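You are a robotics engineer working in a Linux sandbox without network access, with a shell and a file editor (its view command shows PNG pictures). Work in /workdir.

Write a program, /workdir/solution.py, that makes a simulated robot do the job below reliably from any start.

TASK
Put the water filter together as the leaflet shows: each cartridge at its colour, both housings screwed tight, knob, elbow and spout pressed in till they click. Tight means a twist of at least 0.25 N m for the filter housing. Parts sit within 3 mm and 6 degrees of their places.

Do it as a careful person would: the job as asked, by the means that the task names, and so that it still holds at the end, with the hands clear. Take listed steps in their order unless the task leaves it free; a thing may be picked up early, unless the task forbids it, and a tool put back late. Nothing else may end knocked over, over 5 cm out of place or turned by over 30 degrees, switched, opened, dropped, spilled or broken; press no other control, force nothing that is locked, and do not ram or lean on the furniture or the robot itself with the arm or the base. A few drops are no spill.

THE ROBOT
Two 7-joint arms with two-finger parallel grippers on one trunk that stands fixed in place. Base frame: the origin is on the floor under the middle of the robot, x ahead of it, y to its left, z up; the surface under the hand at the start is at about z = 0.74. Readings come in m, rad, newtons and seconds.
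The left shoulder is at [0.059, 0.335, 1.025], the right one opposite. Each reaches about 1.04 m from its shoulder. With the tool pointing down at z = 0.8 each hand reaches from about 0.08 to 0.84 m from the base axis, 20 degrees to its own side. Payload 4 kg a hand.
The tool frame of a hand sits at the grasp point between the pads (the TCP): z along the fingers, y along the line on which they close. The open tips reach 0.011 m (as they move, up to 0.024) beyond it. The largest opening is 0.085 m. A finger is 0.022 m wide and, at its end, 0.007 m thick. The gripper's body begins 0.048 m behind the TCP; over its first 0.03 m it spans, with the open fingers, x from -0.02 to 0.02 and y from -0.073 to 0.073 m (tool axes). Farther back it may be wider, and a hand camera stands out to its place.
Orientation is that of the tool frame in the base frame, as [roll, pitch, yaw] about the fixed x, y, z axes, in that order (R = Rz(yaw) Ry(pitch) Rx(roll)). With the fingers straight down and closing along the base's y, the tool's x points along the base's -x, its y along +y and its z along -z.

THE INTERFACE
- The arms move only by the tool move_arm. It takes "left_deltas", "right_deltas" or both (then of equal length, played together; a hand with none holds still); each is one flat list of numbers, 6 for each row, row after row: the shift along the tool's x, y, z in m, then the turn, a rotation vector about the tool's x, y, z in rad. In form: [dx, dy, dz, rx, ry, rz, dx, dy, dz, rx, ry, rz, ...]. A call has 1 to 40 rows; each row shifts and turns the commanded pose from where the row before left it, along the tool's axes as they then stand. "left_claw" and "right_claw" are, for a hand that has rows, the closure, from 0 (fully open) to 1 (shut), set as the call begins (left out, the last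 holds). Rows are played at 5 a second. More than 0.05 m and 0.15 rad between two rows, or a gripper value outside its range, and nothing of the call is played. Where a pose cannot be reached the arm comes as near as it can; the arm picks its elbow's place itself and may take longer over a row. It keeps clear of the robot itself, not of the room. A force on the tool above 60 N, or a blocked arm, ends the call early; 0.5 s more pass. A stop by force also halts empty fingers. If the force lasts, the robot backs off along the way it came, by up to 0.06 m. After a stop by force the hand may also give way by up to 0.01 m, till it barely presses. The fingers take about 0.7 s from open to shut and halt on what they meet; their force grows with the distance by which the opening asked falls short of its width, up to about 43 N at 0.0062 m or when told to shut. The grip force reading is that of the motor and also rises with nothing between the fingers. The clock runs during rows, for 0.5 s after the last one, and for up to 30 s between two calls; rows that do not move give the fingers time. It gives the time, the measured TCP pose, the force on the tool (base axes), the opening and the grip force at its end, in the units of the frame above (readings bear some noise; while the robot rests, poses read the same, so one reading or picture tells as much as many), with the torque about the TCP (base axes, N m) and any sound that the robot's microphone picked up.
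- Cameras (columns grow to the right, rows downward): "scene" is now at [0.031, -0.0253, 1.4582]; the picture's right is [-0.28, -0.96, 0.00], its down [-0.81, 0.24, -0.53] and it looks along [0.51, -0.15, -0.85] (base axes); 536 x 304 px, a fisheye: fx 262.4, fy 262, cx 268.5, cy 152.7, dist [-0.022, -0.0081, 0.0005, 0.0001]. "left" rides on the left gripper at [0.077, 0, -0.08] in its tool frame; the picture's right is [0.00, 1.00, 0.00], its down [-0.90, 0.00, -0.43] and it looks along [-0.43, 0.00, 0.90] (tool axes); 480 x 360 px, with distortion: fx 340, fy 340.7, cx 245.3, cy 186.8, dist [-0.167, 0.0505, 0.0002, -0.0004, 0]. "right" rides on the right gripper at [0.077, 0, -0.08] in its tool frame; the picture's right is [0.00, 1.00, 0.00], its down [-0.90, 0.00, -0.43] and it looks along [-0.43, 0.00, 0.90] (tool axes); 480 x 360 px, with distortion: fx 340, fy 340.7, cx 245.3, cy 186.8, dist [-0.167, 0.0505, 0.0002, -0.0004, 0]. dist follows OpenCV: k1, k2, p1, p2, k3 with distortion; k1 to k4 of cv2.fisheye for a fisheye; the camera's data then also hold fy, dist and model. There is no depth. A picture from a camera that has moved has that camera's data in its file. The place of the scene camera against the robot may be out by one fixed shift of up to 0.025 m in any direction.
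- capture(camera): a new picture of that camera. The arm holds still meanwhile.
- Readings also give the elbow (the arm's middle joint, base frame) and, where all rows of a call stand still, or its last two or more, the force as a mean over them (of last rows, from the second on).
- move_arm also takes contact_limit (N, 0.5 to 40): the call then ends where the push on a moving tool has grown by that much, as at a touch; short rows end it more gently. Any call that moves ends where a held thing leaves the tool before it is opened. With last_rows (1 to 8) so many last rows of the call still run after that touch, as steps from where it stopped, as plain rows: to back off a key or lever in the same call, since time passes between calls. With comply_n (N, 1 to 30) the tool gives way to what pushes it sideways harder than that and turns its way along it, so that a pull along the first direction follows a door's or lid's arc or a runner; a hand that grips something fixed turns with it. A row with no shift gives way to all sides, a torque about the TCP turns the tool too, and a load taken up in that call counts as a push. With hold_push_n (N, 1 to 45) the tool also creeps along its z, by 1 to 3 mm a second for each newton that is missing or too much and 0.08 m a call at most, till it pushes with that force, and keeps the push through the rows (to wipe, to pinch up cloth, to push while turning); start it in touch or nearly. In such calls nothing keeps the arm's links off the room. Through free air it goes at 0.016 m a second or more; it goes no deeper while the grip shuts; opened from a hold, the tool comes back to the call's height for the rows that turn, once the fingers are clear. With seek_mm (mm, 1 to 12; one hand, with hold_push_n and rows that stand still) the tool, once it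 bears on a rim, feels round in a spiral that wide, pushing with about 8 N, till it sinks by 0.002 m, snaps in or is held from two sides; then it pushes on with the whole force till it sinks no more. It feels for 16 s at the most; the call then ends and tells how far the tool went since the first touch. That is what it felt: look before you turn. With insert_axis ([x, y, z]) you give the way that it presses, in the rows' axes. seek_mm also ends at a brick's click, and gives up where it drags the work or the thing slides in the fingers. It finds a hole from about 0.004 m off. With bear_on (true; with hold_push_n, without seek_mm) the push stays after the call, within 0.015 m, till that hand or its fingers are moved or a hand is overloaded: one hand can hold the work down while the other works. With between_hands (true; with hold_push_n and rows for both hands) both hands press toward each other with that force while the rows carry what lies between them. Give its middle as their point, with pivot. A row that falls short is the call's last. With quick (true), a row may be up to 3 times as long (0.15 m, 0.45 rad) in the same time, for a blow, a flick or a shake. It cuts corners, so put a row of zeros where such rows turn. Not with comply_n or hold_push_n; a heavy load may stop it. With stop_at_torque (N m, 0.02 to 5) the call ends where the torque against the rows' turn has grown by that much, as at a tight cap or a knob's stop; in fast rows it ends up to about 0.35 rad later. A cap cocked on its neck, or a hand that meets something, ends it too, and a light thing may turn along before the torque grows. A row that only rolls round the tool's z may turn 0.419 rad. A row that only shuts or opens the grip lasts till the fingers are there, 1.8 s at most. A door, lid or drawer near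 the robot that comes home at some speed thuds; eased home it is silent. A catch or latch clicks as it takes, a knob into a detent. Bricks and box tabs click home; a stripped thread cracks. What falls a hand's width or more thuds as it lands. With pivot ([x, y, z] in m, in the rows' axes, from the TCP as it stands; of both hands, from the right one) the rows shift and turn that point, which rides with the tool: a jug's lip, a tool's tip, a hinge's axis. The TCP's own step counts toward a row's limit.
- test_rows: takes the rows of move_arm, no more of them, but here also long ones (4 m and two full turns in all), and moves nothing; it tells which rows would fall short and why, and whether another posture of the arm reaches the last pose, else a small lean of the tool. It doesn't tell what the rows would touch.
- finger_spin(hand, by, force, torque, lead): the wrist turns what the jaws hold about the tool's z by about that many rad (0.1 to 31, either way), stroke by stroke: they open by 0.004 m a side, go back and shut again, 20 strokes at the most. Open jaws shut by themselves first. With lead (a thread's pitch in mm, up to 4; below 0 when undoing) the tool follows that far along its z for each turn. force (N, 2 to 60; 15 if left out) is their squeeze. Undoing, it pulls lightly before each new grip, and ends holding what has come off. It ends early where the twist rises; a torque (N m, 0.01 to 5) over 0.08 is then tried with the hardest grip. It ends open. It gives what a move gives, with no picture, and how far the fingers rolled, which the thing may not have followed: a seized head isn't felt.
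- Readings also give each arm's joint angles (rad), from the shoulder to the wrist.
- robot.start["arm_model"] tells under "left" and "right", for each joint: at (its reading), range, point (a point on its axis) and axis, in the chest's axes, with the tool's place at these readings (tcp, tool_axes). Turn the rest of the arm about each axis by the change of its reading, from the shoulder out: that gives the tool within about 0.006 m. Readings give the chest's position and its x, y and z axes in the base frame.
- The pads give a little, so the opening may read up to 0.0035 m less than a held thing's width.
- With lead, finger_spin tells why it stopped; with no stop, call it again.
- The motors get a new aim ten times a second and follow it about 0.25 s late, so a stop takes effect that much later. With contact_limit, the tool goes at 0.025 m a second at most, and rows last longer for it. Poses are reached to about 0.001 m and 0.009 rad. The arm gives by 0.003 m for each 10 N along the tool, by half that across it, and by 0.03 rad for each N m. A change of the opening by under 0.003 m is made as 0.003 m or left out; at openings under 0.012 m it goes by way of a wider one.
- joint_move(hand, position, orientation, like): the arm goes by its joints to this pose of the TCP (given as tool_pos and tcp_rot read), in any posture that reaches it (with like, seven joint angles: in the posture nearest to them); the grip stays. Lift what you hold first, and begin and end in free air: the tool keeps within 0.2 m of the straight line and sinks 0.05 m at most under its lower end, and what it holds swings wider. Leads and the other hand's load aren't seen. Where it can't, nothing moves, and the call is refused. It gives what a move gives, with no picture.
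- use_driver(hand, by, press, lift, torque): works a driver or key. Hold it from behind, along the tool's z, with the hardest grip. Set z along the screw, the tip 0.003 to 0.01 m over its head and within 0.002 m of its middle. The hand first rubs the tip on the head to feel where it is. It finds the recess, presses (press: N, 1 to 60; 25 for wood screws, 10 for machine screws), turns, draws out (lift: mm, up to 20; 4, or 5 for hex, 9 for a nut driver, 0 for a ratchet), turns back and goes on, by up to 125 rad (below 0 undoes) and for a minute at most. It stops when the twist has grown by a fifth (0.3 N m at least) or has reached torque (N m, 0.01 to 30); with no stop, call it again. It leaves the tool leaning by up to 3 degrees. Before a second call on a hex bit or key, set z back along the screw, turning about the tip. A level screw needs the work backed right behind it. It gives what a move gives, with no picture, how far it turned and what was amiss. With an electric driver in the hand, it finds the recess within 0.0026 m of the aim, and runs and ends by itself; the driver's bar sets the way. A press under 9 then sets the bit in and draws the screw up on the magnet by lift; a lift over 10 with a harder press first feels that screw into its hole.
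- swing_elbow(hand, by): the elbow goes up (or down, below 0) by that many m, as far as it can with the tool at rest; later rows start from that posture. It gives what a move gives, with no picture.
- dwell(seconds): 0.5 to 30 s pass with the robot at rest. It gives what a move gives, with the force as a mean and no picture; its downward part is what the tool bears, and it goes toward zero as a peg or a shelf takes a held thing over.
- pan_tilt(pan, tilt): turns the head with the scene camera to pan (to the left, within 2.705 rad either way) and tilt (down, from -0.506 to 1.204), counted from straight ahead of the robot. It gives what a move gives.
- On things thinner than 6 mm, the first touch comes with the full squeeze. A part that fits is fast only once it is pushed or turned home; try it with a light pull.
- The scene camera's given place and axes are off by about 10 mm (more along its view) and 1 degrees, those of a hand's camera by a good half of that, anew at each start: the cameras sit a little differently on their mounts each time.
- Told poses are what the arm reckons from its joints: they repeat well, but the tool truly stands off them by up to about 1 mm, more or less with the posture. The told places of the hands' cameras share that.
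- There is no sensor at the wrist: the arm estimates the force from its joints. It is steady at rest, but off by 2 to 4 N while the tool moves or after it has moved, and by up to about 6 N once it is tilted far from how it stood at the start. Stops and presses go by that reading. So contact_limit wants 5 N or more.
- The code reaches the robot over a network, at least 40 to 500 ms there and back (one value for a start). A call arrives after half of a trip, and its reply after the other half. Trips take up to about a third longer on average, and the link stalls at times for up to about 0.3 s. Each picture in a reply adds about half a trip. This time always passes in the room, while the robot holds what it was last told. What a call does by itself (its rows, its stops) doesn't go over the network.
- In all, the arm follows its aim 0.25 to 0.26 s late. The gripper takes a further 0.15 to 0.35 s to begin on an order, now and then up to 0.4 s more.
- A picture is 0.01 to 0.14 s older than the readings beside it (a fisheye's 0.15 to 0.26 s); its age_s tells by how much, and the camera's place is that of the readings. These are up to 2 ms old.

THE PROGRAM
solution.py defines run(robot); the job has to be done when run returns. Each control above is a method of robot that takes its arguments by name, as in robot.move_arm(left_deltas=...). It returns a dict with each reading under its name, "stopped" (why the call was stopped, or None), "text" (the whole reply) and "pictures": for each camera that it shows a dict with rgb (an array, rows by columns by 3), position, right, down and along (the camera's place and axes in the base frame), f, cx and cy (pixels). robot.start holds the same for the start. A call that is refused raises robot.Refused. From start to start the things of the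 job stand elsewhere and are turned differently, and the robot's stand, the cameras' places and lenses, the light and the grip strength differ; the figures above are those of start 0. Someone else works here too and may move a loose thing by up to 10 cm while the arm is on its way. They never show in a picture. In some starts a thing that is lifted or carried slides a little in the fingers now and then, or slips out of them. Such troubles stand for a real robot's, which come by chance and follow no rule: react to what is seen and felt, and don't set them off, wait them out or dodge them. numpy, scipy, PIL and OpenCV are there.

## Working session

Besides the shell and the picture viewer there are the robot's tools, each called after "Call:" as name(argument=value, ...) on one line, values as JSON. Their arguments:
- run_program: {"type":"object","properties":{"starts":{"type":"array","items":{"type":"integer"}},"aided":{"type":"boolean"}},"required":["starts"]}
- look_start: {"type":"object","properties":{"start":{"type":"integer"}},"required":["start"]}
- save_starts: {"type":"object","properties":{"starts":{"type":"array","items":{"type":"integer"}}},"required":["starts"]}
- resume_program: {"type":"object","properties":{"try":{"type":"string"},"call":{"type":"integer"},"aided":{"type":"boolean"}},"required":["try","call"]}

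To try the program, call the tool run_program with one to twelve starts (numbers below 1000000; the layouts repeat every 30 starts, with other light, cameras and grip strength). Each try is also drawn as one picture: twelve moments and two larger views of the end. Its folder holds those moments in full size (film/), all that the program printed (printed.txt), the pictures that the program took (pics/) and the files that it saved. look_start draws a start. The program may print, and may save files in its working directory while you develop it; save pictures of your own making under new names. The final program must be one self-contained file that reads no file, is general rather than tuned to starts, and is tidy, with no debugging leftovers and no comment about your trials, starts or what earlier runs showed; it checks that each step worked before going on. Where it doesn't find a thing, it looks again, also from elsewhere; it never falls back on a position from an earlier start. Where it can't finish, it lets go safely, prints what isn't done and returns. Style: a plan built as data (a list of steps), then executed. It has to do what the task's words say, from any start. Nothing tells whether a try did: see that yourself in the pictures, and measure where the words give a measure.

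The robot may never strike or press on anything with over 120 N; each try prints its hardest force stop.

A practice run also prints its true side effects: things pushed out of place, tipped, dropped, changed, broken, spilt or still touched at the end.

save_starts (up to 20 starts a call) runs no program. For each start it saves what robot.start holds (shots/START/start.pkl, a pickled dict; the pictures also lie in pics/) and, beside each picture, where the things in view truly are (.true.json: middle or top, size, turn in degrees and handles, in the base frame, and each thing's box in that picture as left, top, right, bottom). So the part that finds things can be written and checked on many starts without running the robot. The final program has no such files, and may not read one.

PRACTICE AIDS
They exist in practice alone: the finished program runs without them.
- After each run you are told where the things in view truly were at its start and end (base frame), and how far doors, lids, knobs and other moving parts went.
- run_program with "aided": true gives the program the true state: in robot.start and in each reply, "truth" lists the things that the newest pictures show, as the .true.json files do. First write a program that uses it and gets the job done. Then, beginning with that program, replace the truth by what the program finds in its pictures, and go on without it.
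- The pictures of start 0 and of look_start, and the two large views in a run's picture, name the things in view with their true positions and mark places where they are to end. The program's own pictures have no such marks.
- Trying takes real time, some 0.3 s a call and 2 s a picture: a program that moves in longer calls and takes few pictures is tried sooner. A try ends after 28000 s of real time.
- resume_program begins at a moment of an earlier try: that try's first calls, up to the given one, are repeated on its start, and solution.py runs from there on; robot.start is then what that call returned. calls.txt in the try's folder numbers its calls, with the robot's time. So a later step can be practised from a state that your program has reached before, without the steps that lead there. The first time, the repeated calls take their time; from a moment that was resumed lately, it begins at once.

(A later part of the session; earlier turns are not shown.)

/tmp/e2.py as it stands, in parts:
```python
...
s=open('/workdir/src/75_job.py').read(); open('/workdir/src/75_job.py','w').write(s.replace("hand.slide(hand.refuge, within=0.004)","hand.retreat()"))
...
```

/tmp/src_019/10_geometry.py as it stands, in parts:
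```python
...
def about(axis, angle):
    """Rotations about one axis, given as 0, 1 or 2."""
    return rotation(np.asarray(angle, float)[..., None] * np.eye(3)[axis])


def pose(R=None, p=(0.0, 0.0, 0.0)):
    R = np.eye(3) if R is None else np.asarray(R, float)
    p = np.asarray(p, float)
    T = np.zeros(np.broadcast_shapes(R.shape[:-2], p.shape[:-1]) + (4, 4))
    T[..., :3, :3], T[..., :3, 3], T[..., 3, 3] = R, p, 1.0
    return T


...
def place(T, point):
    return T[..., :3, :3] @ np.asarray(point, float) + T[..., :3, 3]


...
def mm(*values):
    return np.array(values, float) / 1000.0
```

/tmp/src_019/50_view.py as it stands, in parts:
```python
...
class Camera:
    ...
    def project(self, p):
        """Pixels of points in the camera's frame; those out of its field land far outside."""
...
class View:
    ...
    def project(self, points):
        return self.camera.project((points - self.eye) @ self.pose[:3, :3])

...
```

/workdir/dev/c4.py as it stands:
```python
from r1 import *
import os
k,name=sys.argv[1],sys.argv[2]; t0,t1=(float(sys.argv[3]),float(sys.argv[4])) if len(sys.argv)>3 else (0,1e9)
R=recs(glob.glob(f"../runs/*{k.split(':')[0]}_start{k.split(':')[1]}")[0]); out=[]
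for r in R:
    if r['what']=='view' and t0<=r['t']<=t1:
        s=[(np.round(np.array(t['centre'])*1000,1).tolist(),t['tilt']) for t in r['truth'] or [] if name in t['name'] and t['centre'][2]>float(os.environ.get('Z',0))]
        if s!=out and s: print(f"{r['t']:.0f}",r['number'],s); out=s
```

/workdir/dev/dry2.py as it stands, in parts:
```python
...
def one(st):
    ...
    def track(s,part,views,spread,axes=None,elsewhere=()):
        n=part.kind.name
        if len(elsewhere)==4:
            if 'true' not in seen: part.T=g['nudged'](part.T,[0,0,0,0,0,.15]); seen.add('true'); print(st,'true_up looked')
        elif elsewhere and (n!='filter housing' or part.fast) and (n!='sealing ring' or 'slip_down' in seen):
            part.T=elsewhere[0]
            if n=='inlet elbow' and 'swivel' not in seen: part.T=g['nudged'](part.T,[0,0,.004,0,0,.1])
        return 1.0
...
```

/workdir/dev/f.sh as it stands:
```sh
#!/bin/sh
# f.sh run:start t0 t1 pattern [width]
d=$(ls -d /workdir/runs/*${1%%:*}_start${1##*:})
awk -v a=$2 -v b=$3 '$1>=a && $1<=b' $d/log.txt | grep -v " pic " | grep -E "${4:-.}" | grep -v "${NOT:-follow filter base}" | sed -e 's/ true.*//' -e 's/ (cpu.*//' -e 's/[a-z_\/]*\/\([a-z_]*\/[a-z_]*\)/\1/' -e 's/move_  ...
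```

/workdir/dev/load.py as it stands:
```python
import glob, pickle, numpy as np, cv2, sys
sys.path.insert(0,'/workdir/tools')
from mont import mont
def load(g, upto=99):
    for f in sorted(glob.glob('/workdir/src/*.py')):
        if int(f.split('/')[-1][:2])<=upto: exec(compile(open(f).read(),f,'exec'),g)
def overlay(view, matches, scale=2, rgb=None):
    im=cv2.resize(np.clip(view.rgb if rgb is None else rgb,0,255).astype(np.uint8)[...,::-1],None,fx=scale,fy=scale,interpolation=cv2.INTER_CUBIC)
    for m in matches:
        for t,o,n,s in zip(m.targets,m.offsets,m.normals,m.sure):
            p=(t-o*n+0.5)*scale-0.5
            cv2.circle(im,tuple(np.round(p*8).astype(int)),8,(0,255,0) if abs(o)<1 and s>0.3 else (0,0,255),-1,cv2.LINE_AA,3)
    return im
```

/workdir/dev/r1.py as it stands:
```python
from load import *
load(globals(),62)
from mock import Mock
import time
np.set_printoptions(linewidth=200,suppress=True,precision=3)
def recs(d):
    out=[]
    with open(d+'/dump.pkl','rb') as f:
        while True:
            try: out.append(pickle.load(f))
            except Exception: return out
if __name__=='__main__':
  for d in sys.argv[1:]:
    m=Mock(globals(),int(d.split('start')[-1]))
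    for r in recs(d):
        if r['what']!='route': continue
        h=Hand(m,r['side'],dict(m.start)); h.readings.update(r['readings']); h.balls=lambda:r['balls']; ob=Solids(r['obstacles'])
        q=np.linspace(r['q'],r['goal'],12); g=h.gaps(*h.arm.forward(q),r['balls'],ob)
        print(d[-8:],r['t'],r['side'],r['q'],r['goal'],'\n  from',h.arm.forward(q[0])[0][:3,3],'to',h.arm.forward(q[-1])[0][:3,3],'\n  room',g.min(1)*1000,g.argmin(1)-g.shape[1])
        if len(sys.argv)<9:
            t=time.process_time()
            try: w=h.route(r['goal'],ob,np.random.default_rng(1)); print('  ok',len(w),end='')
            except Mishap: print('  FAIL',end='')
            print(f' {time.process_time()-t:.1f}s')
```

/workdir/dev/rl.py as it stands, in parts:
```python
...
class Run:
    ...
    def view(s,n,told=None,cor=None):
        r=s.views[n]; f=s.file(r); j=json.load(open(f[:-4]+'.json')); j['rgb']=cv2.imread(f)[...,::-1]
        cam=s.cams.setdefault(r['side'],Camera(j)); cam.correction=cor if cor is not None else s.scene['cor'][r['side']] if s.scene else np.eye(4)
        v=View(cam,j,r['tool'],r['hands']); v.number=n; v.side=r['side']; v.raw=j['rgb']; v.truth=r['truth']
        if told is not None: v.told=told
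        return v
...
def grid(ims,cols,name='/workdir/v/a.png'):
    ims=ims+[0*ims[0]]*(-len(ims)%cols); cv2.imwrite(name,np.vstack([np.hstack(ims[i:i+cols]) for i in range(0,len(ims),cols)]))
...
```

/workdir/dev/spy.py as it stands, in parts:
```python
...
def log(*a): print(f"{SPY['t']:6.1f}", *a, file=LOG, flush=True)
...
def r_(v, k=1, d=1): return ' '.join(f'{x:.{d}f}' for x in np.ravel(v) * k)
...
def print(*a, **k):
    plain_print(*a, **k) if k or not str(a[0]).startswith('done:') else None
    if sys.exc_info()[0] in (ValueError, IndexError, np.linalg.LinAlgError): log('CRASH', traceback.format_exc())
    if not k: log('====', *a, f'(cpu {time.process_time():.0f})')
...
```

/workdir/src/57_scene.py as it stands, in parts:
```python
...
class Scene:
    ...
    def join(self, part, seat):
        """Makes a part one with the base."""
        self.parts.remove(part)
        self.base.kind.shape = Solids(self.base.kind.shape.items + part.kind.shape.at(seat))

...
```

View /workdir/v/a.png

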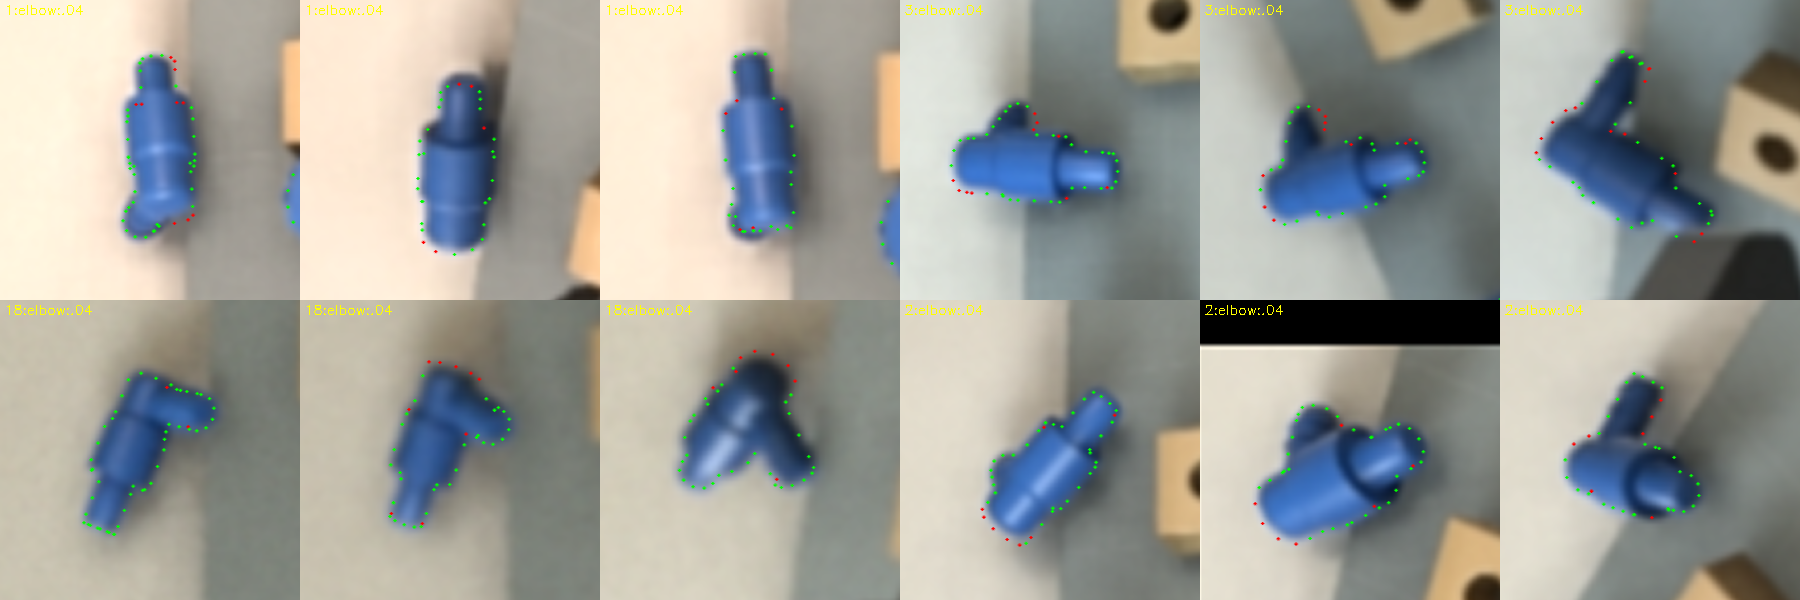

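```bash
cd /workdir/dev; export OMP_NUM_THREADS=1 OPENBLAS_NUM_THREADS=1; sed -n 48,70p rl.py; python3 rl.py 020:211 swan 154 162 && echo ok; ./f.sh 020:211 1437 1462 . 130 | grep -v "push L\|swan neck" | head -30; ./f.sh 020:231 1476 1548 . 130 | grep -v "swan neck spout [it]" | head -60
```

```text
def grid(ims,cols,name='/workdir/v/a.png'):
    ims=ims+[0*ims[0]]*(-len(ims)%cols); cv2.imwrite(name,np.vstack([np.hstack(ims[i:i+cols]) for i in range(0,len(ims),cols)]))
if __name__=='__main__':
    # rl.py run:start word view [word view ...]   (word 'raw' shows whole picture)
    R=Run(sys.argv[1]); ims=[]; a=sys.argv[2:]; marks=not os.environ.get('NOMARK')
    for w,n in zip(a[::2],a[1::2]):
        if w=='raw': im=np.zeros((400,400,3),np.uint8); im[:300]=cv2.resize(R.view(int(n)).raw[...,::-1],(400,300)); cv2.putText(im,n,(4,320),0,.5,(0,255,255),1); ims.append(im); continue
        f=max([f for f in R.follows if w in f['kind'] and f['views'][-1][0]==int(n)],key=lambda f:f['share'])
        ims+=[crop(v,R.kind(f),f['out'],f['others'],marks=marks) for v in R.of(f)[-2:]]
    grid(ims,4 if len(ims)>3 else len(ims))
ok
1437.7 # 650
1439.9 # 652
1441.6 # 653 feel R 5 c8 | p 111.2 29.9 104.6 | F -1.9 0.0 7.8 | w 8.1 g43 
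1442.6 # 654 insert/push R 1 | p 111.1 29.9 104.5 | F -2.6 -0.9 10.2 | w 8.1 g43 
1443.5 # 655 insert/push R 1 | p 111.1 29.9 104.3 | F -3.0 -1.3 11.5 | w 8.1 g42 
1444.4 # 656 insert/push R 1 | p 111.0 30.1 104.1 | F -2.4 -1.6 11.8 | w 8.1 g43 
1445.3 # 657 insert/push R 1 | p 111.0 30.3 104.0 | F -2.3 -0.7 14.2 | w 8.1 g43 
1446.2 # 658 insert/push R 1 | p 111.0 30.3 104.0 | F -2.7 -1.0 15.5 | w 8.1 g42 
1447.2 # 659 insert/push R 1 | p 111.0 30.3 104.0 | F -3.5 -1.5 17.8 | w 8.1 g43 
1448.1 # 660 insert/push R 1 | p 111.1 30.3 104.0 | F -2.1 -1.4 19.1 | w 8.1 g43 
1449.1 # 661 insert/push R 1 | p 111.1 30.4 103.9 | F -2.9 -1.9 21.8 | w 8.1 g43 
1450.0 # 662 insert/push R 1 | p 111.2 30.4 103.8 | F -3.2 -2.1 23.0 | w 8.1 g42 
1451.0 # 663 insert/push R 1 | p 110.9 30.5 102.9 | F -3.3 -3.1 25.3 | w 8.1 g43 HEARD snap
1451.9 # 664 insert/push R 1 | p 110.9 30.4 103.0 | F -2.0 -1.1 8.9 | w 8.1 g42 
1453.6 # 665 let_go/jaws R 1 right_claw=0.79 | p 110.9 30.4 103.0 | F 0.6 0.4 3.5 | w 17.6 g0 
1454.5 # 666 insert/let_go R 1 | p 110.9 30.4 103.0 | F 0.6 0.4 3.5 | w 17.6 g0 
1455.9 # 667 slide R 3 | p 133.1 78.1 152.4 | F -0.4 -0.6 0.4 | w 17.6 g0 
1457.5 # 668 travel/swing R joint | p 122.9 113.2 274.6 | F 0.5 1.3 0.2 | w 17.6 g0 
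1459.6 # 669 swing/swing R joint | p 88.8 94.4 210.0 | F -0.9 0.8 1.8 | w 17.6 g0 
1461.8 # 670 swing/swing R joint | p 74.6 36.8 238.8 | F -2.1 0.8 -0.3 | w 17.6 g0 
1476.5 # 690
1478.8 # 692
1480.5 # 693 feel R 5 c8 | p 108.3 32.7 102.8 | F -2.5 2.0 5.5 | w 7.9 g55 
1481.3 # 694 insert/push R 1 | p 108.5 32.6 102.7 | F -2.8 1.0 6.3 | w 7.9 g54 
1482.1 # 695 insert/push R 1 | p 108.6 32.6 102.7 | F -1.9 1.0 8.5 | w 7.9 g55 
1482.9 # 696 insert/push R 1 | p 108.7 32.6 102.6 | F -2.3 0.9 9.6 | w 7.9 g55 
1483.8 # 697 insert/push R 1 | p 108.7 32.6 102.6 | F -3.4 0.3 12.1 | w 7.9 g55 
1484.6 # 698 insert/push R 1 | p 108.8 32.7 102.5 | F -3.8 -0.2 13.4 | w 7.9 g55 
1485.4 # 699 insert/push R 1 | p 109.0 33.2 101.4 | F -2.8 0.4 14.5 | w 7.9 g54 HEARD snap
1486.2 # 700 insert/push R 1 | p 109.0 33.1 101.5 | F -0.9 2.6 5.1 | w 7.9 g54 
1487.9 # 701 let_go/jaws R 1 right_claw=0.79 | p 109.0 33.1 101.3 | F -0.8 1.7 0.0 | w 17.3 g0 
1488.7 # 702 insert/let_go R 1 | p 109.1 33.1 101.5 | F -0.9 1.6 -0.2 | w 17.3 g0 
1490.0 # 703 slide R 3 | p 128.1 84.6 148.0 | F 0.2 1.7 -0.4 | w 17.3 g0 
1495.0 # 704 travel/swing R joint | p -79.2 -36.9 411.7 | F -1.6 0.4 0.0 | w 17.3 g0 
1497.2 # 705 travel/swing R joint | p 74.4 37.5 238.4 | F -0.2 -0.4 -0.5 | w 17.3 g0 
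1503.7 # 708 travel/swing R joint | p 74.6 37.9 238.2 | F -0.4 -0.3 -0.4 | w 17.3 g0 
1509.7 # 711 travel/swing R joint | p 74.2 38.1 238.2 | F -0.3 -0.3 -0.1 | w 17.3 g0 
1519.0 # 714 travel/swing L joint | p 459.8 244.1 391.0 | F 0.7 -0.2 -1.5 | w 27.1 g0 
1520.4 # 715 take/jaws R 1 right_claw=0.63 | p 74.1 38.1 238.2 | F 0.2 -0.1 -0.7 | w 31.2 g0 
1524.0 # 716 travel/swing R joint | p 124.9 93.6 171.9 | F 0.0 -0.7 0.1 | w 31.2 g0 
1524.0 swan neck spout locate [170] share 0.75 n 88 moved 0.1 -1.7 1.7 4.6deg ERR 1.3 0.7 -5.7 tilt 2.3/0 yaw -3.5
1527.7 # 718 feel R 13 c8 | p 116.5 50.0 125.9 | F -0.6 0.5 0.3 | w 31.2 g0 
1527.7 swan neck spout locate [170, 171] share 0.86 n 181 moved -1.3 -0.0 1.9 4.5deg ERR -1.4 0.8 -3.9 tilt 4.0/0 yaw 0.3
1530.4 # 720 feel R 7 c8 | p 108.5 31.5 100.0 | F -0.8 0.0 0.0 | w 31.2 g0 
1531.8 # 721 close_in/shut R 1 right_claw=1 | p 108.2 32.8 101.0 | F -3.3 -1.6 2.0 | w 7.9 g55 
1533.4 # 722 feel R 4 c12 | p 108.4 32.2 101.3 | F -2.1 0.7 -5.5 | w 7.9 g55 STOP 4
1535.5 # 723 take/jaws R 1 right_claw=0.63 | p 108.5 32.1 101.5 | F 0.0 0.2 -0.1 | w 31.2 g0 
1537.1 # 724 recover R 5 | p 124.3 93.8 172.3 | F -1.6 1.5 -0.8 | w 31.2 g0 
1540.7 # 725 travel/swing R joint | p 73.5 37.5 238.1 | F -0.7 -1.5 0.5 | w 31.2 g0 
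1546.2 # 727 travel/swing L joint | p 211.7 40.9 131.3 | F 0.7 -1.0 -2.9 | w 27.1 g0 
1546.2 ==== done: spout clicked into the chrome port
```

View /workdir/v/a.png

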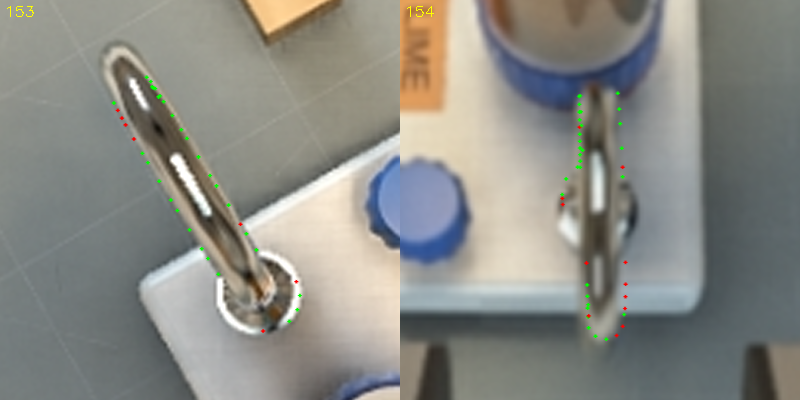

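```bash
cd /workdir/dev; cat > c10.py <<'E'
"""base moves > 2.5 mm or 1.5 deg between views"""
from r1 import *
for d in sorted(glob.glob(f'../runs/{sys.argv[1]}_start*')):
    last=None; o=[]
    for r in recs(d):
        if r['what']=='view':
            for t in r['truth'] or []:
                if t['name']=='filter base':
                    c=np.r_[np.array(t['centre'][:2])*1000,t['yaw']]
                    if last is not None and (np.hypot(*(c-last)[:2])>2.9 or abs(c[2]-last[2])>1.5): o.append(f"{lt:.0f}-{r['t']:.0f}: {np.round(c-last).astype(int).tolist()}")
                    last,lt=c,r['t']
    print(d[-3:],'; '.join(o))
E
python3 c10.py 020; ./f.sh 020:222 325 345 . 150 | grep -v "follow\|^[0-9.]* # [0-9]*$"; ./f.sh 020:233 255 275 . 150 | grep -v "^[0-9.]* # [0-9]*$";  ./f.sh 020:217 415 440 . 150 | grep -v "^[0-9.]* # [0-9]*$" | tail -12
```

```text
211 
212 209-217: [-17, -7, 8]
217 163-170: [-10, -9, -3]
222 330-341: [-20, -10, 9]
228 
230 
231 889-925: [-4, 23, -1]
233 262-272: [-9, -3, -2]
238 
239 
 330.0 # 114 feel R 8 c8 | p 52.6 32.6 85.7 | F 0.0 0.2 1.1 | w 6.9 g42 
 330.0 sealing ring mg [43, 44] share 0.78 n 196 moved 0.1 -0.2 -0.6 1.0deg ERR 0.4 -0.3 0.2 tilt 1.0/0
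 333.7 # 117 feel R 1 c8 | p 54.0 33.1 86.7 | F -1.2 0.8 0.6 | w 6.9 g42 
 334.8 # 118 feel R 1 c8 | p 53.1 31.7 83.6 | F -1.1 1.2 1.4 | w 6.9 g42 
 336.5 # 119 let_go/jaws R 1 right_claw=0.85 | p 55.1 34.4 83.6 | F -4.0 1.9 2.6 | w 12.5 g0 
 337.6 # 120 insert/let_go R 1 | p 55.4 34.7 83.5 | F 1.4 1.2 2.2 | w 13.2 g0 
 339.5 # 121 slide R 3 | p 44.6 52.1 99.6 | F 0.1 -1.0 0.5 | w 12.9 g0 STOP 3
 339.5 ==== sealing ring round the orange boss: the right arm was stopped: stopped in row 3 (right hand): the arm was blocked (hand on something outsi
 341.2 # 122 recover R 4 | p 48.3 38.4 154.0 | F -1.4 0.4 1.0 | w 12.9 g0 
 258.4 # 97 travel/swing L joint | p -45.0 19.1 130.4 | F -4.4 3.3 1.9 | w 12.8 g0 
 258.4 sealing ring mg [33, 34] share 0.87 n 207 moved -1.2 -0.1 2.7 4.6deg ERR -1.8 0.5 -1.1 tilt 4.2/4
 262.4 # 100 feel R 8 c8 | p 50.8 -6.9 85.4 | F 0.2 -1.5 -0.9 | w 6.7 g48 
 262.4 sealing ring mg [35, 36] share 0.84 n 200 moved -0.3 0.2 0.0 0.6deg ERR -2.0 0.7 -1.6 tilt 0.9/1
 265.0 # 103 feel R 1 c8 | p 51.2 -6.6 87.8 | F 0.6 -2.0 -0.9 | w 6.7 g48 
 266.0 # 104 feel R 2 c8 | p 51.0 -6.3 83.3 | F 0.9 -2.0 0.8 | w 6.7 g48 
 267.2 # 105 let_go/jaws R 1 right_claw=0.85 | p 52.0 -9.4 83.4 | F -7.3 -3.8 3.1 | w 12.2 g0 
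 267.9 # 106 insert/let_go R 1 | p 51.9 -10.1 83.4 | F 1.5 -1.2 -0.1 | w 12.8 g0 
 269.6 # 107 slide R 3 | p 55.9 -17.3 86.4 | F 1.4 -4.5 -7.2 | w 12.8 g0 STOP 3
 269.6 ==== sealing ring round the orange boss: the right arm was stopped: stopped in row 3 (right hand): the arm was blocked (hand on something outsi
 271.5 # 108 recover R 4 | p 55.4 -19.0 87.3 | F 2.2 -3.9 -8.4 | w 13.1 g0 STOP 4
 427.9 # 208 press_home/push R 1 | p -44.8 8.7 173.2 | F -1.6 -1.4 37.7 | w 15.6 g1 
 428.7 # 209 press_home/push R 1 | p -44.8 8.6 173.2 | F -1.6 -1.5 38.5 | w 15.6 g2 
 429.6 # 210 press_home/push R 1 | p -44.9 8.8 173.2 | F -0.4 -1.6 40.6 | w 15.6 g1 
 430.5 # 211 press_home/push R 1 | p -44.8 8.7 173.2 | F -1.0 -1.7 42.7 | w 15.6 g2 
 431.4 # 212 press_home/push R 1 | p -44.7 8.7 173.2 | F -2.4 -2.2 48.1 | w 15.6 g2 
 432.2 # 213 press_home/push R 1 | p -44.7 8.6 173.2 | F -2.1 -2.4 45.8 | w 15.6 g2 
 433.1 # 214 press_home/push R 1 | p -44.9 8.7 173.2 | F -1.1 -1.5 47.4 | w 16.1 g3 
 434.6 # 215 press_home/push R 1 | p -46.2 8.7 173.2 | F -3.4 -3.6 51.1 | w 7.7 g16 
 436.3 # 216 press_home/push R 1 | p -45.1 8.0 173.6 | F 0.9 1.9 1.2 | w 12.7 g0 STOP 1
 437.3 # 217 slide R 2 | p -45.2 7.8 197.3 | F 0.4 1.1 -0.3 | w 16.1 g0 STOP 1
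 437.3 ==== centring ring on the pleated cartridge: the right arm was stopped: stopped in row 1 (right hand): the held thing left the tool; the comman
 438.4 # 218 recover R 2 | p -46.1 9.4 232.9 | F 1.2 0.8 -1.1 | w 16.1 g0 
```

```bash
cd /workdir/dev; export OMP_NUM_THREADS=1 OPENBLAS_NUM_THREADS=1; ./f.sh 020:233 271 300 . 130 | grep -v "^[0-9.]* # [0-9]*$" | head -8;  ./f.sh 020:212 205 220 . 130 | grep -v "^[0-9.]* # [0-9]*$" | tail -8; ./f.sh 020:217 160 172 . 130 | grep -v "^[0-9.]* # [0-9]*$" | tail -8; cat > c11.py <<'E'
from rl import *
ims=[]
for a in sys.argv[1:]:
    k,n,x=a.split(':'); R=Run('020:'+k); v=R.view(int(n)); t=[t for t in v.truth if t['name']=='filter base'][0]
    B=pose(about(2,np.radians(t['yaw'])),[*t['centre'][:2],.74]); c=place(B,mm(float(x),12,72)); p=v.project(c); r=.04*340/np.linalg.norm(v.eye-c); s=250/r
    im=cv2.warpAffine(np.clip(255*(v.raw/255.)**.55,0,255).astype(np.uint8)[...,::-1],np.array([[s,0,250-s*p[0]],[0,s,250-s*p[1]]]),(500,500),flags=cv2.INTER_CUBIC); ims.append(im)
grid(ims,3)
E
python3 c11.py 233:36:45 222:44:45 222:43:45
```

```text
 271.5 # 108 recover R 4 | p 55.4 -19.0 87.3 | F 2.2 -3.9 -8.4 | w 13.1 g0 STOP 4
 275.7 # 111 travel/swing L joint | p -78.5 1.7 235.6 | F -5.0 4.2 -1.0 | w 12.8 g0 
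 281.7 # 112 travel/swing L joint | p -92.0 -75.8 118.5 | F -4.7 3.0 2.0 | w 12.8 g0 
 283.4 # 114 travel/swing L joint | p -91.9 -76.1 118.4 | F -4.2 3.4 1.5 | w 12.8 g0 
 283.4 sealing ring inspect [40] share 0.92 n 65 moved -0.1 -1.3 -8.6 15.3deg ERR 1.5 -1.3 -0.1 tilt 15.5/16
 283.4 sealing ring inspect [40] share 0.91 n 58 moved 0.6 -1.6 6.4 16.2deg ERR 1.7 -1.5 -0.3 tilt 15.7/16
 289.4 # 116 travel/swing L joint | p -512.1 -320.5 389.2 | F 0.6 -0.3 0.6 | w 12.8 g0 
 290.6 # 117 reach_over/jaws R 1 right_claw=1 | p 51.4 -10.6 88.2 | F 0.9 0.4 -1.2 | w 0.0 g39 
 209.0 sealing ring mg [29, 30] share 0.85 n 200 moved 0.3 0.2 0.3 0.5deg ERR 0.1 -1.6 0.1 tilt 0.9/1
 211.8 # 76 feel R 1 c8 | p 29.8 26.1 83.3 | F -0.4 0.3 -0.8 | w 6.7 g43 
 212.6 # 77 feel R 1 c8 | p 30.4 26.9 81.7 | F -0.7 1.2 4.9 | w 6.7 g43 
 214.3 # 78 let_go/jaws R 1 right_claw=0.85 | p 28.6 29.3 81.9 | F -4.7 -2.9 1.1 | w 12.5 g0 
 215.1 # 79 insert/let_go R 1 | p 28.1 29.6 81.9 | F 1.0 1.7 -0.2 | w 13.1 g1 
 217.1 # 80 slide R 3 | p 27.8 27.3 155.1 | F 0.0 -0.2 -0.8 | w 12.8 g0 
 217.1 sealing ring inspect [31, 32] share 0.86 n 204 moved 7.6 1.9 -5.5 20.9deg ERR 0.6 -1.3 0.9 tilt 20.7/23
 217.1 sealing ring inspect [31, 32] share 0.86 n 205 moved 7.8 2.6 10.0 21.4deg ERR 0.6 -1.1 0.7 tilt 21.4/23
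 163.3 sealing ring mg [21, 22] share 0.86 n 221 moved 0.2 0.0 0.4 0.0deg ERR 1.0 0.5 -0.3 tilt 0.4/1
 165.9 # 52 feel R 1 c8 | p -60.3 27.4 85.3 | F 0.8 -0.4 -0.4 | w 6.7 g45 
 166.8 # 53 feel R 1 c8 | p -60.5 27.1 82.4 | F 1.2 -0.9 1.3 | w 6.7 g45 
 168.1 # 54 let_go/jaws R 1 right_claw=0.85 | p -62.4 29.0 82.6 | F -3.8 -4.9 3.8 | w 12.0 g0 
 169.0 # 55 insert/let_go R 1 | p -62.7 29.5 82.6 | F 2.6 -1.0 1.7 | w 12.7 g0 
 170.4 # 56 slide R 3 | p -61.9 26.4 156.8 | F 1.6 0.5 -1.1 | w 12.7 g0 
 170.4 sealing ring inspect [23, 24] share 0.97 n 210 moved 0.4 -0.5 -8.6 18.0deg ERR 0.5 0.7 0.0 tilt 17.9/16
 170.4 sealing ring inspect [23, 24] share 0.96 n 210 moved 0.6 -0.9 6.4 17.8deg ERR 0.5 0.7 0.0 tilt 17.8/16
```

View /workdir/v/a.png

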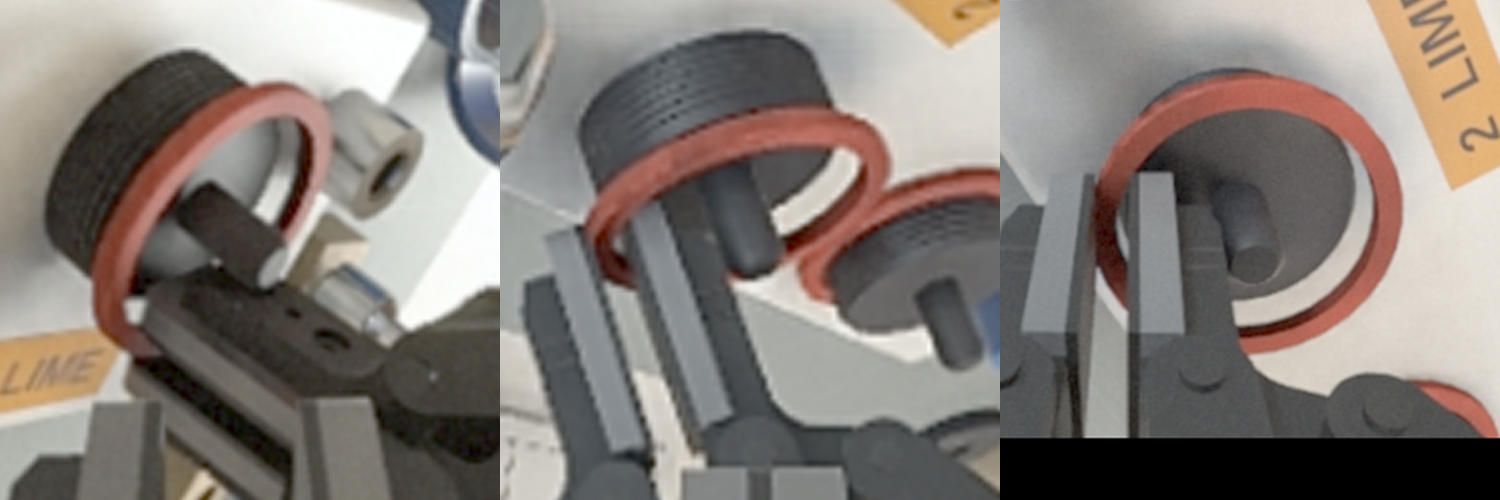

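```bash
cd /workdir/dev; export OMP_NUM_THREADS=1 OPENBLAS_NUM_THREADS=1; python3 - <<'E'
import glob,re
for d in sorted(glob.glob('../runs/020_start*')):
    L=open(d+'/log.txt').read().split('\n'); seq=[]; out=[]
    done=0
    for l in L:
        if '==== done' in l: done+=1
        if done in (4,5) and ('insert/push' in l or 'lower/push' in l or 'press_home/push' in l):
            p=np=l.split('| p')[1].split('|')[0].split(); F=l.split('| F')[1].split('|')[0].split()
            seq.append((float(p[2]),float(F[2]),'held' if 'press_home' not in l else 'tip',float(l.split('| w')[1].split()[0])))
        elif seq:
            z0=seq[0][0]; zf=min(s[0] for s in seq); f=next(s[1] for s in seq if s[0]<zf+.6)
            out.append(f"{seq[0][2]} dz{z0-zf:.1f}@{f:.0f}"+(f" buckle@{next(s[1] for s in seq if s[3]<13):.0f}" if any(s[3]<13 for s in seq) else '')); seq=[]
    print(d[-3:],' | '.join(out))
E
./f.sh 020:231 860 930 . 140 | grep -v "^[0-9.]* # [0-9]*$" | grep -v "swing" | tail -22
```

```text
211 held dz7.3@23 | tip dz0.4@6 | held dz10.3@31 | tip dz0.5@9
212 held dz3.3@27 | tip dz0.7@22 buckle@55 | held dz5.3@21 | tip dz4.3@30 buckle@48
217 held dz5.4@13 | tip dz0.3@7 buckle@51 | held dz1.3@26 | tip dz1.1@35
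222 held dz8.1@31 | tip dz0.8@23 | held dz6.9@24 | tip dz0.8@24
228 held dz7.2@22 | tip dz0.7@23 | held dz2.1@24 | tip dz0.6@11
230 held dz6.0@28 | tip dz0.3@6 | held dz6.9@28 | tip dz0.9@22
231 held dz8.0@27 | tip dz0.7@15 | held dz8.7@28 | tip dz0.8@20
233 held dz8.2@27 | tip dz0.5@6 | held dz7.4@27 | tip dz0.5@5
238 held dz14.2@28 | tip dz0.8@14 buckle@40 | held dz9.0@28 | tip dz0.6@14
239 held dz6.8@15 | tip dz0.7@13 | held dz8.1@30 | tip dz0.8@22
 860.3 # 426 feel L 19 c8 | p 48.2 13.2 112.1 | F 0.4 -0.9 -3.0 | w 48.5 g54 
 872.8 filter housing mg [99, 100] share 0.69 n 201 moved 0.6 -3.8 1.5 2.6deg ERR -0.8 -2.3 1.0 tilt 2.7/1
 879.8 # 430 feel L 1 c8 | p 52.0 14.2 109.6 | F -0.8 -1.0 -4.4 | w 48.5 g54 
 879.8 filter housing mg [101, 102] share 0.72 n 196 moved 0.8 -0.8 0.5 0.8deg ERR 0.1 -4.1 1.7 tilt 0.6/2
 889.2 # 433 feel L 1 c8 | p 53.6 14.4 108.6 | F -0.2 -1.5 -4.7 | w 48.5 g54 
 889.2 filter housing mg [103, 104] share 0.74 n 199 moved -0.4 -0.3 -0.1 0.2deg ERR -0.2 -3.8 1.4 tilt 0.2/2
 898.2 # 436 feel L 1 c8 | p 53.4 14.6 108.8 | F -0.2 -1.6 -4.7 | w 48.5 g54 
 899.7 # 437 feel L 3 c8 | p 51.7 15.0 103.6 | F -0.9 -0.6 -2.7 | w 48.5 g52 STOP 3
 906.7 # 438 lower/seek L 6 hold_push_n=9 seek_mm=3.50 | p 51.7 14.9 103.5 | F -0.5 -2.0 -3.1 | w 48.5 g52 STOP 6
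 908.1 # 439 feel L 2 c8 | p 51.7 14.9 103.5 | F -0.9 -1.8 -2.5 | w 48.5 g52 STOP 2
 908.1 ==== housing screwed over the resin cartridge: the filter housing did not go in
 910.3 # 440 recover L 7 | p 51.7 15.4 238.2 | F 0.0 -0.8 -4.4 | w 48.0 g50 
 925.0 filter housing mg [105, 106] share 0.65 n 213 moved -0.4 0.9 -2.8 3.3deg ERR -0.4 -2.8 -0.1 tilt 3.2/4
```

```bash
cd /workdir/dev; export OMP_NUM_THREADS=1 OPENBLAS_NUM_THREADS=1; NOT=xxxx ./f.sh 020:231 835 960 . 150 | grep -v "^[0-9.]* # [0-9]*$" | grep -v "swing" | sed -e 's/filter //' -e 's/look_at_seat_base//' -e 's/ share//' -e 's/ moved.*ERR/ ERR/' | head -44; python3 c4.py 020:231 base 830 960;  Z=.8 python3 c4.py 020:231 housing 830 960; grep -h "seek_mm" ../runs/020_start*/log.txt | cut -c1-60,150-330
```

```text
 837.1 base  [94] 0.77 n 450 ERR 0.2 0.7 0.0 tilt 0.0/0 yaw 0.1
 837.1 base  [95] 0.79 n 347 ERR -1.1 0.3 -0.0 tilt 0.0/0 yaw -0.0
 837.1 housing mg [94, 95] 0.77 n 322 ERR -0.8 1.6 0.9 tilt 2.4/2
 842.6 # 419 feel L 8 c8 | p 47.8 14.5 200.9 | F 0.5 -0.9 -3.2 | w 48.5 g54 
 842.6 base  [96] 0.46 n 146 ERR 0.4 -1.0 0.0 tilt 0.0/0 yaw -0.1
 842.6 base  [96] 0.46 n 144 ERR 0.5 -1.3 0.0 tilt 0.0/0 yaw -0.2
 842.6 base  [97] 0.77 n 318 ERR -1.1 0.3 0.0 tilt 0.0/0 yaw -0.0
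 852.2 base  [97] 0.78 n 320 ERR -1.1 0.3 0.0 tilt 0.0/0 yaw -0.0
 852.2 base  [98] 0.61 n 171 ERR -1.4 0.4 -0.0 tilt 0.0/0 yaw -0.1
 852.2 housing mg [97, 98] 0.68 n 267 ERR -1.7 1.4 -1.3 tilt 1.8/2
 855.8 # 425 feel L 1 c8 | p 48.4 12.0 203.3 | F 1.3 -1.5 -4.4 | w 48.5 g54 
 860.3 # 426 feel L 19 c8 | p 48.2 13.2 112.1 | F 0.4 -0.9 -3.0 | w 48.5 g54 
 860.3 base  [99] 0.57 n 210 ERR 1.1 -4.7 0.0 tilt 0.0/0 yaw -0.6
 860.3 base  [99] 0.56 n 207 ERR 1.2 -4.9 0.0 tilt 0.0/0 yaw -0.7
 872.8 base  [99] 0.56 n 210 ERR 1.1 -4.8 0.0 tilt 0.0/0 yaw -0.7
 872.8 base  [99] 0.56 n 207 ERR 1.2 -4.9 0.0 tilt 0.0/0 yaw -0.7
 872.8 base  [100] 0.78 n 315 ERR -0.3 0.6 0.0 tilt 0.0/0 yaw 0.0
 872.8 housing mg [99, 100] 0.69 n 201 ERR -0.8 -2.3 1.0 tilt 2.7/1
 879.8 # 430 feel L 1 c8 | p 52.0 14.2 109.6 | F -0.8 -1.0 -4.4 | w 48.5 g54 
 879.8 base  [101] 0.55 n 219 ERR 1.9 -3.3 0.0 tilt 0.0/0 yaw -0.9
 879.8 base  [101] 0.54 n 219 ERR 2.0 -4.0 0.0 tilt 0.0/0 yaw -1.0
 879.8 base  [102] 0.78 n 317 ERR -0.2 0.6 0.0 tilt 0.0/0 yaw -0.0
 879.8 housing mg [101, 102] 0.72 n 196 ERR 0.1 -4.1 1.7 tilt 0.6/2
 889.2 # 433 feel L 1 c8 | p 53.6 14.4 108.6 | F -0.2 -1.5 -4.7 | w 48.5 g54 
 889.2 base  [103] 0.57 n 211 ERR 1.4 -2.5 -0.0 tilt 0.0/0 yaw -1.0
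 889.2 base  [103] 0.57 n 212 ERR 1.4 -2.5 -0.0 tilt 0.0/0 yaw -1.1
 889.2 base  [104] 0.78 n 318 ERR -0.2 0.6 0.0 tilt 0.0/0 yaw 0.0
 889.2 housing mg [103, 104] 0.74 n 199 ERR -0.2 -3.8 1.4 tilt 0.2/2
 898.2 # 436 feel L 1 c8 | p 53.4 14.6 108.8 | F -0.2 -1.6 -4.7 | w 48.5 g54 
 899.7 # 437 feel L 3 c8 | p 51.7 15.0 103.6 | F -0.9 -0.6 -2.7 | w 48.5 g52 STOP 3
 906.7 # 438 lower/seek L 6 hold_push_n=9 seek_mm=3.50 | p 51.7 14.9 103.5 | F -0.5 -2.0 -3.1 | w 48.5 g52 STOP 6
 908.1 # 439 feel L 2 c8 | p 51.7 14.9 103.5 | F -0.9 -1.8 -2.5 | w 48.5 g52 STOP 2
 908.1 ==== housing screwed over the resin cartridge: the housing did not go in
 910.3 # 440 recover L 7 | p 51.7 15.4 238.2 | F 0.0 -0.8 -4.4 | w 48.0 g50 
 925.0 base  [105] 0.69 n 119 ERR 2.0 -2.3 -0.0 tilt 0.0/0 yaw -0.0
 925.0 base  [106] 0.10 n 84 ERR 3.7 -24.6 0.0 tilt 0.0/0 yaw 0.6
 925.0 base  [106] 0.73 n 440 ERR 0.2 1.1 0.0 tilt 0.0/0 yaw 0.0
 925.0 housing mg [105, 106] 0.65 n 213 ERR -0.4 -2.8 -0.1 tilt 3.2/4
 931.3 # 447 feel L 9 c8 | p 52.8 13.5 202.6 | F 0.9 -1.6 -4.3 | w 47.5 g51 
 931.3 base  [107] 0.63 n 155 ERR 1.2 -1.9 0.0 tilt 0.0/0 yaw -0.2
 931.3 base  [108] 0.72 n 411 ERR 0.1 1.1 0.0 tilt 0.0/0 yaw 0.1
 931.3 housing mg [107, 108] 0.65 n 226 ERR 0.4 -2.5 0.2 tilt 1.5/2
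 935.3 # 450 feel L 1 c8 | p 51.2 14.4 203.1 | F 1.1 -1.7 -4.6 | w 47.5 g50 
 939.7 # 451 feel L 19 c8 | p 52.2 13.3 110.1 | F 2.5 -1.8 -3.5 | w 47.5 g49 
837 95 [([640.0, -9.0, 784.0], 0)]
925 105 [([636.0, 14.0, 784.0], 0)]
955 111 [([636.0, 15.0, 784.0], 0)]
837 95 [([627.0, 36.0, 986.0], 2), ([628.0, -54.0, 844.0], 0)]
843 96 [([629.0, 35.0, 948.0], 2), ([628.0, -54.0, 844.0], 0)]
852 98 [([629.0, 35.0, 949.0], 2), ([628.0, -54.0, 844.0], 0)]
860 99 [([628.0, 35.0, 859.0], 1), ([628.0, -54.0, 844.0], 0)]
873 100 [([628.0, 35.0, 858.0], 1), ([628.0, -54.0, 844.0], 0)]
880 101 [([629.0, 37.0, 858.0], 2), ([628.0, -54.0, 844.0], 0)]
880 102 [([629.0, 37.0, 857.0], 2), ([628.0, -54.0, 844.0], 0)]
889 103 [([630.0, 38.0, 856.0], 2), ([628.0, -54.0, 844.0], 0)]
925 105 [([630.0, 38.0, 983.0], 4), ([624.0, -31.0, 844.0], 0)]
931 107 [([627.0, 60.0, 949.0], 2), ([624.0, -31.0, 844.0], 0)]
940 109 [([627.0, 60.0, 856.0], 1), ([624.0, -31.0, 844.0], 0)]
955 111 [([625.0, 60.0, 850.0], 0), ([623.0, -30.0, 844.0], 0)]
 608.1 # 280 insert/lower/seek R move_ 6 hold_push_n=9.00 se
1192.5 # 557 insert/lower/seek L move_ 6 hold_push_n=9.00 sestopped in row 6 (left hand): it sank and bears again, or is held from 
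1511.5 # 708 insert/lower/seek L move_ 6 hold_push_n=9.00 seopped in row 6 (left hand): it sank and bears again, or is held from HEARD snap
1923.9 # 790 insert/lower/seek L move_ 6 hold_push_n=9.00 se
 803.8 # 407 insert/lower/seek L move_ 6 hold_push_n=9.00 se
 906.7 # 438 insert/lower/seek L move_ 6 hold_push_n=9.00 seopped in row 6 (left hand): it sank and bears again, or is held from 
1034.6 # 494 insert/lower/seek R move_ 6 hold_push_n=9.00 seed in row 6 (right hand): it sank and bears again, or is held fro 
1003.6 # 434 insert/lower/seek L move_ 6 hold_push_n=9.00 se
```

```bash
cd /workdir/dev; export OMP_NUM_THREADS=1 OPENBLAS_NUM_THREADS=1; cat > c12.py <<'E'
"""true offset of the housing from the cartridge's axis at each look of the low line-up"""
from r1 import *
for d in sorted(glob.glob(f'../runs/{sys.argv[1]}_start*')):
    o=[]; last=None; B=None; lt=-99
    for r in recs(d):
        if r['what']=='view':
            tr=r['truth'] or []
            for t in tr:
                if t['name']=='filter base': B=pose(about(2,np.radians(t['yaw'])),[*t['centre'][:2],.74])
                if 'cartridge' in t['name']: globals()[t['name'][:5]]=np.array(t['centre'])
            for t in tr:
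                if t['name']=='filter housing' and .8545<t['centre'][2]<.864:
                    e=min((np.array(t['centre'])-c for c in (pleat,resin)),key=lambda e:np.hypot(*e[:2])); s=f"{1000*np.hypot(*e[:2]):.1f}/{t['tilt']}"
                    if r['t']-lt>40: o.append('|')
                    elif s==last: continue
                    o.append(s); last,lt=s,r['t']
    print(d[-3:],' '.join(o))
E
python3 c12.py 019; python3 c12.py 020
```

```text
180 
183 
184 | 1.4/0 2.0/0 | 2.0/1
186 | 2.2/1 1.0/1 | 0.0/2 1.4/1
188 
193 
194 | 1.0/1 | 2.0/0
199 | 1.0/1 | 1.0/1
205 
207 | 1.0/1 1.0/0 1.4/0 | 0.0/1
211 | 1.0/2 | 1.0/2 2.2/2 1.0/2
212 | 1.0/1 | 2.0/2
217 | 2.2/0 1.0/1 | 0.0/1 1.0/1
222 | 0.0/1 | 2.0/1
228 | 2.2/0 | 0.0/2
230 | 1.0/1 | 2.0/1
231 | 1.0/1 | 0.0/1 1.0/2 2.2/2 | 1.0/1
233 | 2.0/1 2.2/1 | 1.4/2 1.4/1
238 | 2.2/2 2.0/2 1.0/0 | 2.0/0
239 | 1.0/1 1.4/1 1.0/0 0.0/0 | 1.4/1
```

```bash
cd /workdir/dev; F='^[0-9.]* # [0-9]*$'; ./f.sh 020:211 1101 1175 . 140 | grep -v "$F" | grep -v "swing" | sed 's/inlet elbow//'| head -20; echo; ./f.sh 020:222 1361 1420 . 140 | grep -v "$F" | grep -v "swing" | sed 's/inlet elbow//' | head -12; echo;  ./f.sh 020:231 1166 1250 . 140 | grep -v "$F" | grep -v "swing" | sed 's/inlet elbow//' | head -16
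```

```text
1101.0 # 515 slide L 3 | p 120.1 -38.9 154.6 | F 0.5 -1.2 0.5 | w 35.3 g0 
1101.0 valve knob inspect [118, 119] share 1 n 87 moved 0.3 -0.2 0.0 1.2deg ERR 0.8 1.3 0.6 tilt 1.2/0
1101.0 valve knob inspect [118, 119] share 1 n 87 moved -0.0 0.3 0.0 4.4deg ERR 0.8 1.3 0.5 tilt 1.5/0
1101.0 ==== done: knob clicked onto the valve
1112.8 # 519 take/jaws L 1 left_claw=0.22 | p 119.8 -39.1 154.1 | F 0.8 0.1 1.0 | w 67.2 g0 
1118.4  locate [120] share 0.74 n 44 moved 7.3 2.5 -0.9 4.5deg ERR -2.2 -0.1 3.5 tilt 89.2/91 yaw 0.4
1118.4 ==== elbow clicked into the blue port: the  is not where it was
1126.4 # 523 take/jaws L 1 left_claw=0.22 | p 194.7 -130.8 133.1 | F 0.7 1.3 0.5 | w 67.2 g0 
1127.5  locate [121] share 0.76 n 45 moved -0.0 0.2 -1.0 2.0deg ERR -2.1 0.2 2.6 tilt 88.3/91 yaw 1.5
1131.7 # 526 feel L 14 c8 | p 193.8 -154.1 68.3 | F -0.8 1.0 2.0 | w 67.2 g0 
1131.7  locate [121, 122] share 0.73 n 97 moved -0.1 -0.2 -3.9 3.7deg ERR -2.5 0.3 -1.5 tilt 85.6/91 yaw 5.7
1134.6 # 528 feel L 8 c8 | p 195.7 -164.2 30.0 | F 1.3 0.2 2.8 | w 67.2 g0 
1136.3 # 529 close_in/shut L 1 left_claw=1 | p 196.0 -166.6 39.1 | F 0.1 1.6 8.9 | w 0.0 g32 
1136.3 ==== elbow clicked into the blue port: the left hand closed to 0 mm, not to 42 mm
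1138.4 # 530 recover/jaws L 1 left_claw=0.22 | p 195.8 -166.6 39.3 | F 1.1 1.0 0.0 | w 66.9 g0 
1140.1 # 531 recover L 5 | p 191.2 -137.6 124.3 | F 1.5 1.2 -0.2 | w 66.9 g0 
1169.8 find  3 rating 0.51 ERR -0.1 0.8 -0.8 tilt 90.0/91 yaw 1.1

1361.0 # 569 slide L 3 | p 108.0 -33.4 154.2 | F 0.6 -1.2 -1.1 | w 34.3 g0 
1361.0 valve knob inspect [128, 129] share 0.96 n 87 moved -0.1 -0.2 0.0 3.2deg ERR -1.1 0.5 1.0 tilt 3.3/0
1361.0 valve knob inspect [128, 129] share 0.96 n 86 moved -0.5 -0.1 1.0 8.4deg ERR -1.0 0.5 0.9 tilt 3.5/0
1361.0 ==== done: knob clicked onto the valve
1379.5 # 574 take/jaws L 1 left_claw=0.22 | p 107.6 -33.7 153.0 | F 0.5 -0.1 0.0 | w 66.3 g0 
1386.7  locate [130] share 0.60 n 46 moved 5.7 -0.4 0.0 5.4deg ERR -2.2 1.5 -1.8 tilt 70.1/91 yaw -4.0
1391.0 # 578 feel L 14 c8 | p 206.7 -221.0 58.6 | F 0.3 0.0 1.7 | w 66.3 g0 
1391.0  locate [130, 131] share 0.54 n 95 moved 0.4 -0.4 -0.4 4.4deg ERR -2.0 0.7 -2.2 tilt 73.0/91 yaw -0.7
1394.0 # 580 feel L 7 c8 | p 190.2 -228.1 29.2 | F -0.4 1.3 0.2 | w 66.3 g0 
1396.2 # 581 close_in/shut L 1 left_claw=1 | p 191.7 -229.7 35.9 | F -2.6 2.5 8.3 | w 0.0 g33 
1396.2 ==== elbow clicked into the blue port: the left hand closed to 0 mm, not to 42 mm
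1398.5 # 582 recover/jaws L 1 left_claw=0.22 | p 191.8 -229.9 35.9 | F -0.1 0.3 0.4 | w 66.3 g0 

1166.0 # 556 slide L 3 | p 127.2 -19.6 151.8 | F 0.4 0.6 -4.1 | w 34.8 g0 
1166.0 valve knob inspect [126, 127] share 0.94 n 73 moved -0.3 0.8 -0.5 4.5deg ERR -0.2 -0.1 1.1 tilt 3.9/0
1166.0 valve knob inspect [126, 127] share 0.96 n 75 moved 0.0 -0.2 0.6 3.8deg ERR -0.2 -0.1 1.1 tilt 3.7/0
1166.0 ==== done: knob clicked onto the valve
1182.8 # 560 take/jaws L 1 left_claw=0.52 | p 127.5 -19.4 151.0 | F 0.3 1.1 -3.5 | w 40.8 g0 
1189.7  locate [128] share 0.20 n 10 moved 4.4 -1.6 -0.2 2.2deg ERR 34.4 -27.7 15.8 tilt 6.5/91 yaw -89.6
1189.7  locate [128] share 0.82 n 40 moved -18.4 18.8 -6.0 1.7deg ERR 11.6 -7.4 10.0 tilt 6.2/91 yaw -90.2
1189.7 ==== elbow clicked into the blue port: the  is not where it was
1209.7 # 564 take/jaws L 1 left_claw=0.55 | p 165.3 -79.0 153.5 | F 0.6 1.1 -0.6 | w 37.7 g0 
1211.6  locate [129] share 0.82 n 38 moved -0.1 0.1 -0.4 1.6deg ERR 11.5 -7.1 9.6 tilt 6.2/91 yaw -89.1
1215.3 # 567 feel L 14 c8 | p 185.5 -73.8 98.4 | F 0.2 1.1 0.2 | w 37.7 g0 
1215.3  locate [129, 130] share 0.69 n 73 moved 0.3 -0.0 0.7 1.1deg ERR 11.7 -7.3 10.3 tilt 6.3/91 yaw -89.8
1217.8 # 569 feel L 7 c8 | p 186.2 -74.4 65.5 | F 1.0 0.0 0.3 | w 37.7 g0 
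1219.3 # 570 close_in/shut L 1 left_claw=1 | p 186.2 -74.4 65.6 | F 0.9 0.1 -0.1 | w 0.0 g44 
1219.3 ==== elbow clicked into the blue port: the left hand closed to 0 mm, not to 15 mm
1220.8 # 571 recover/jaws L 1 left_claw=0.55 | p 186.5 -75.6 65.7 | F 0.9 0.2 -0.4 | w 38.9 g0 
```

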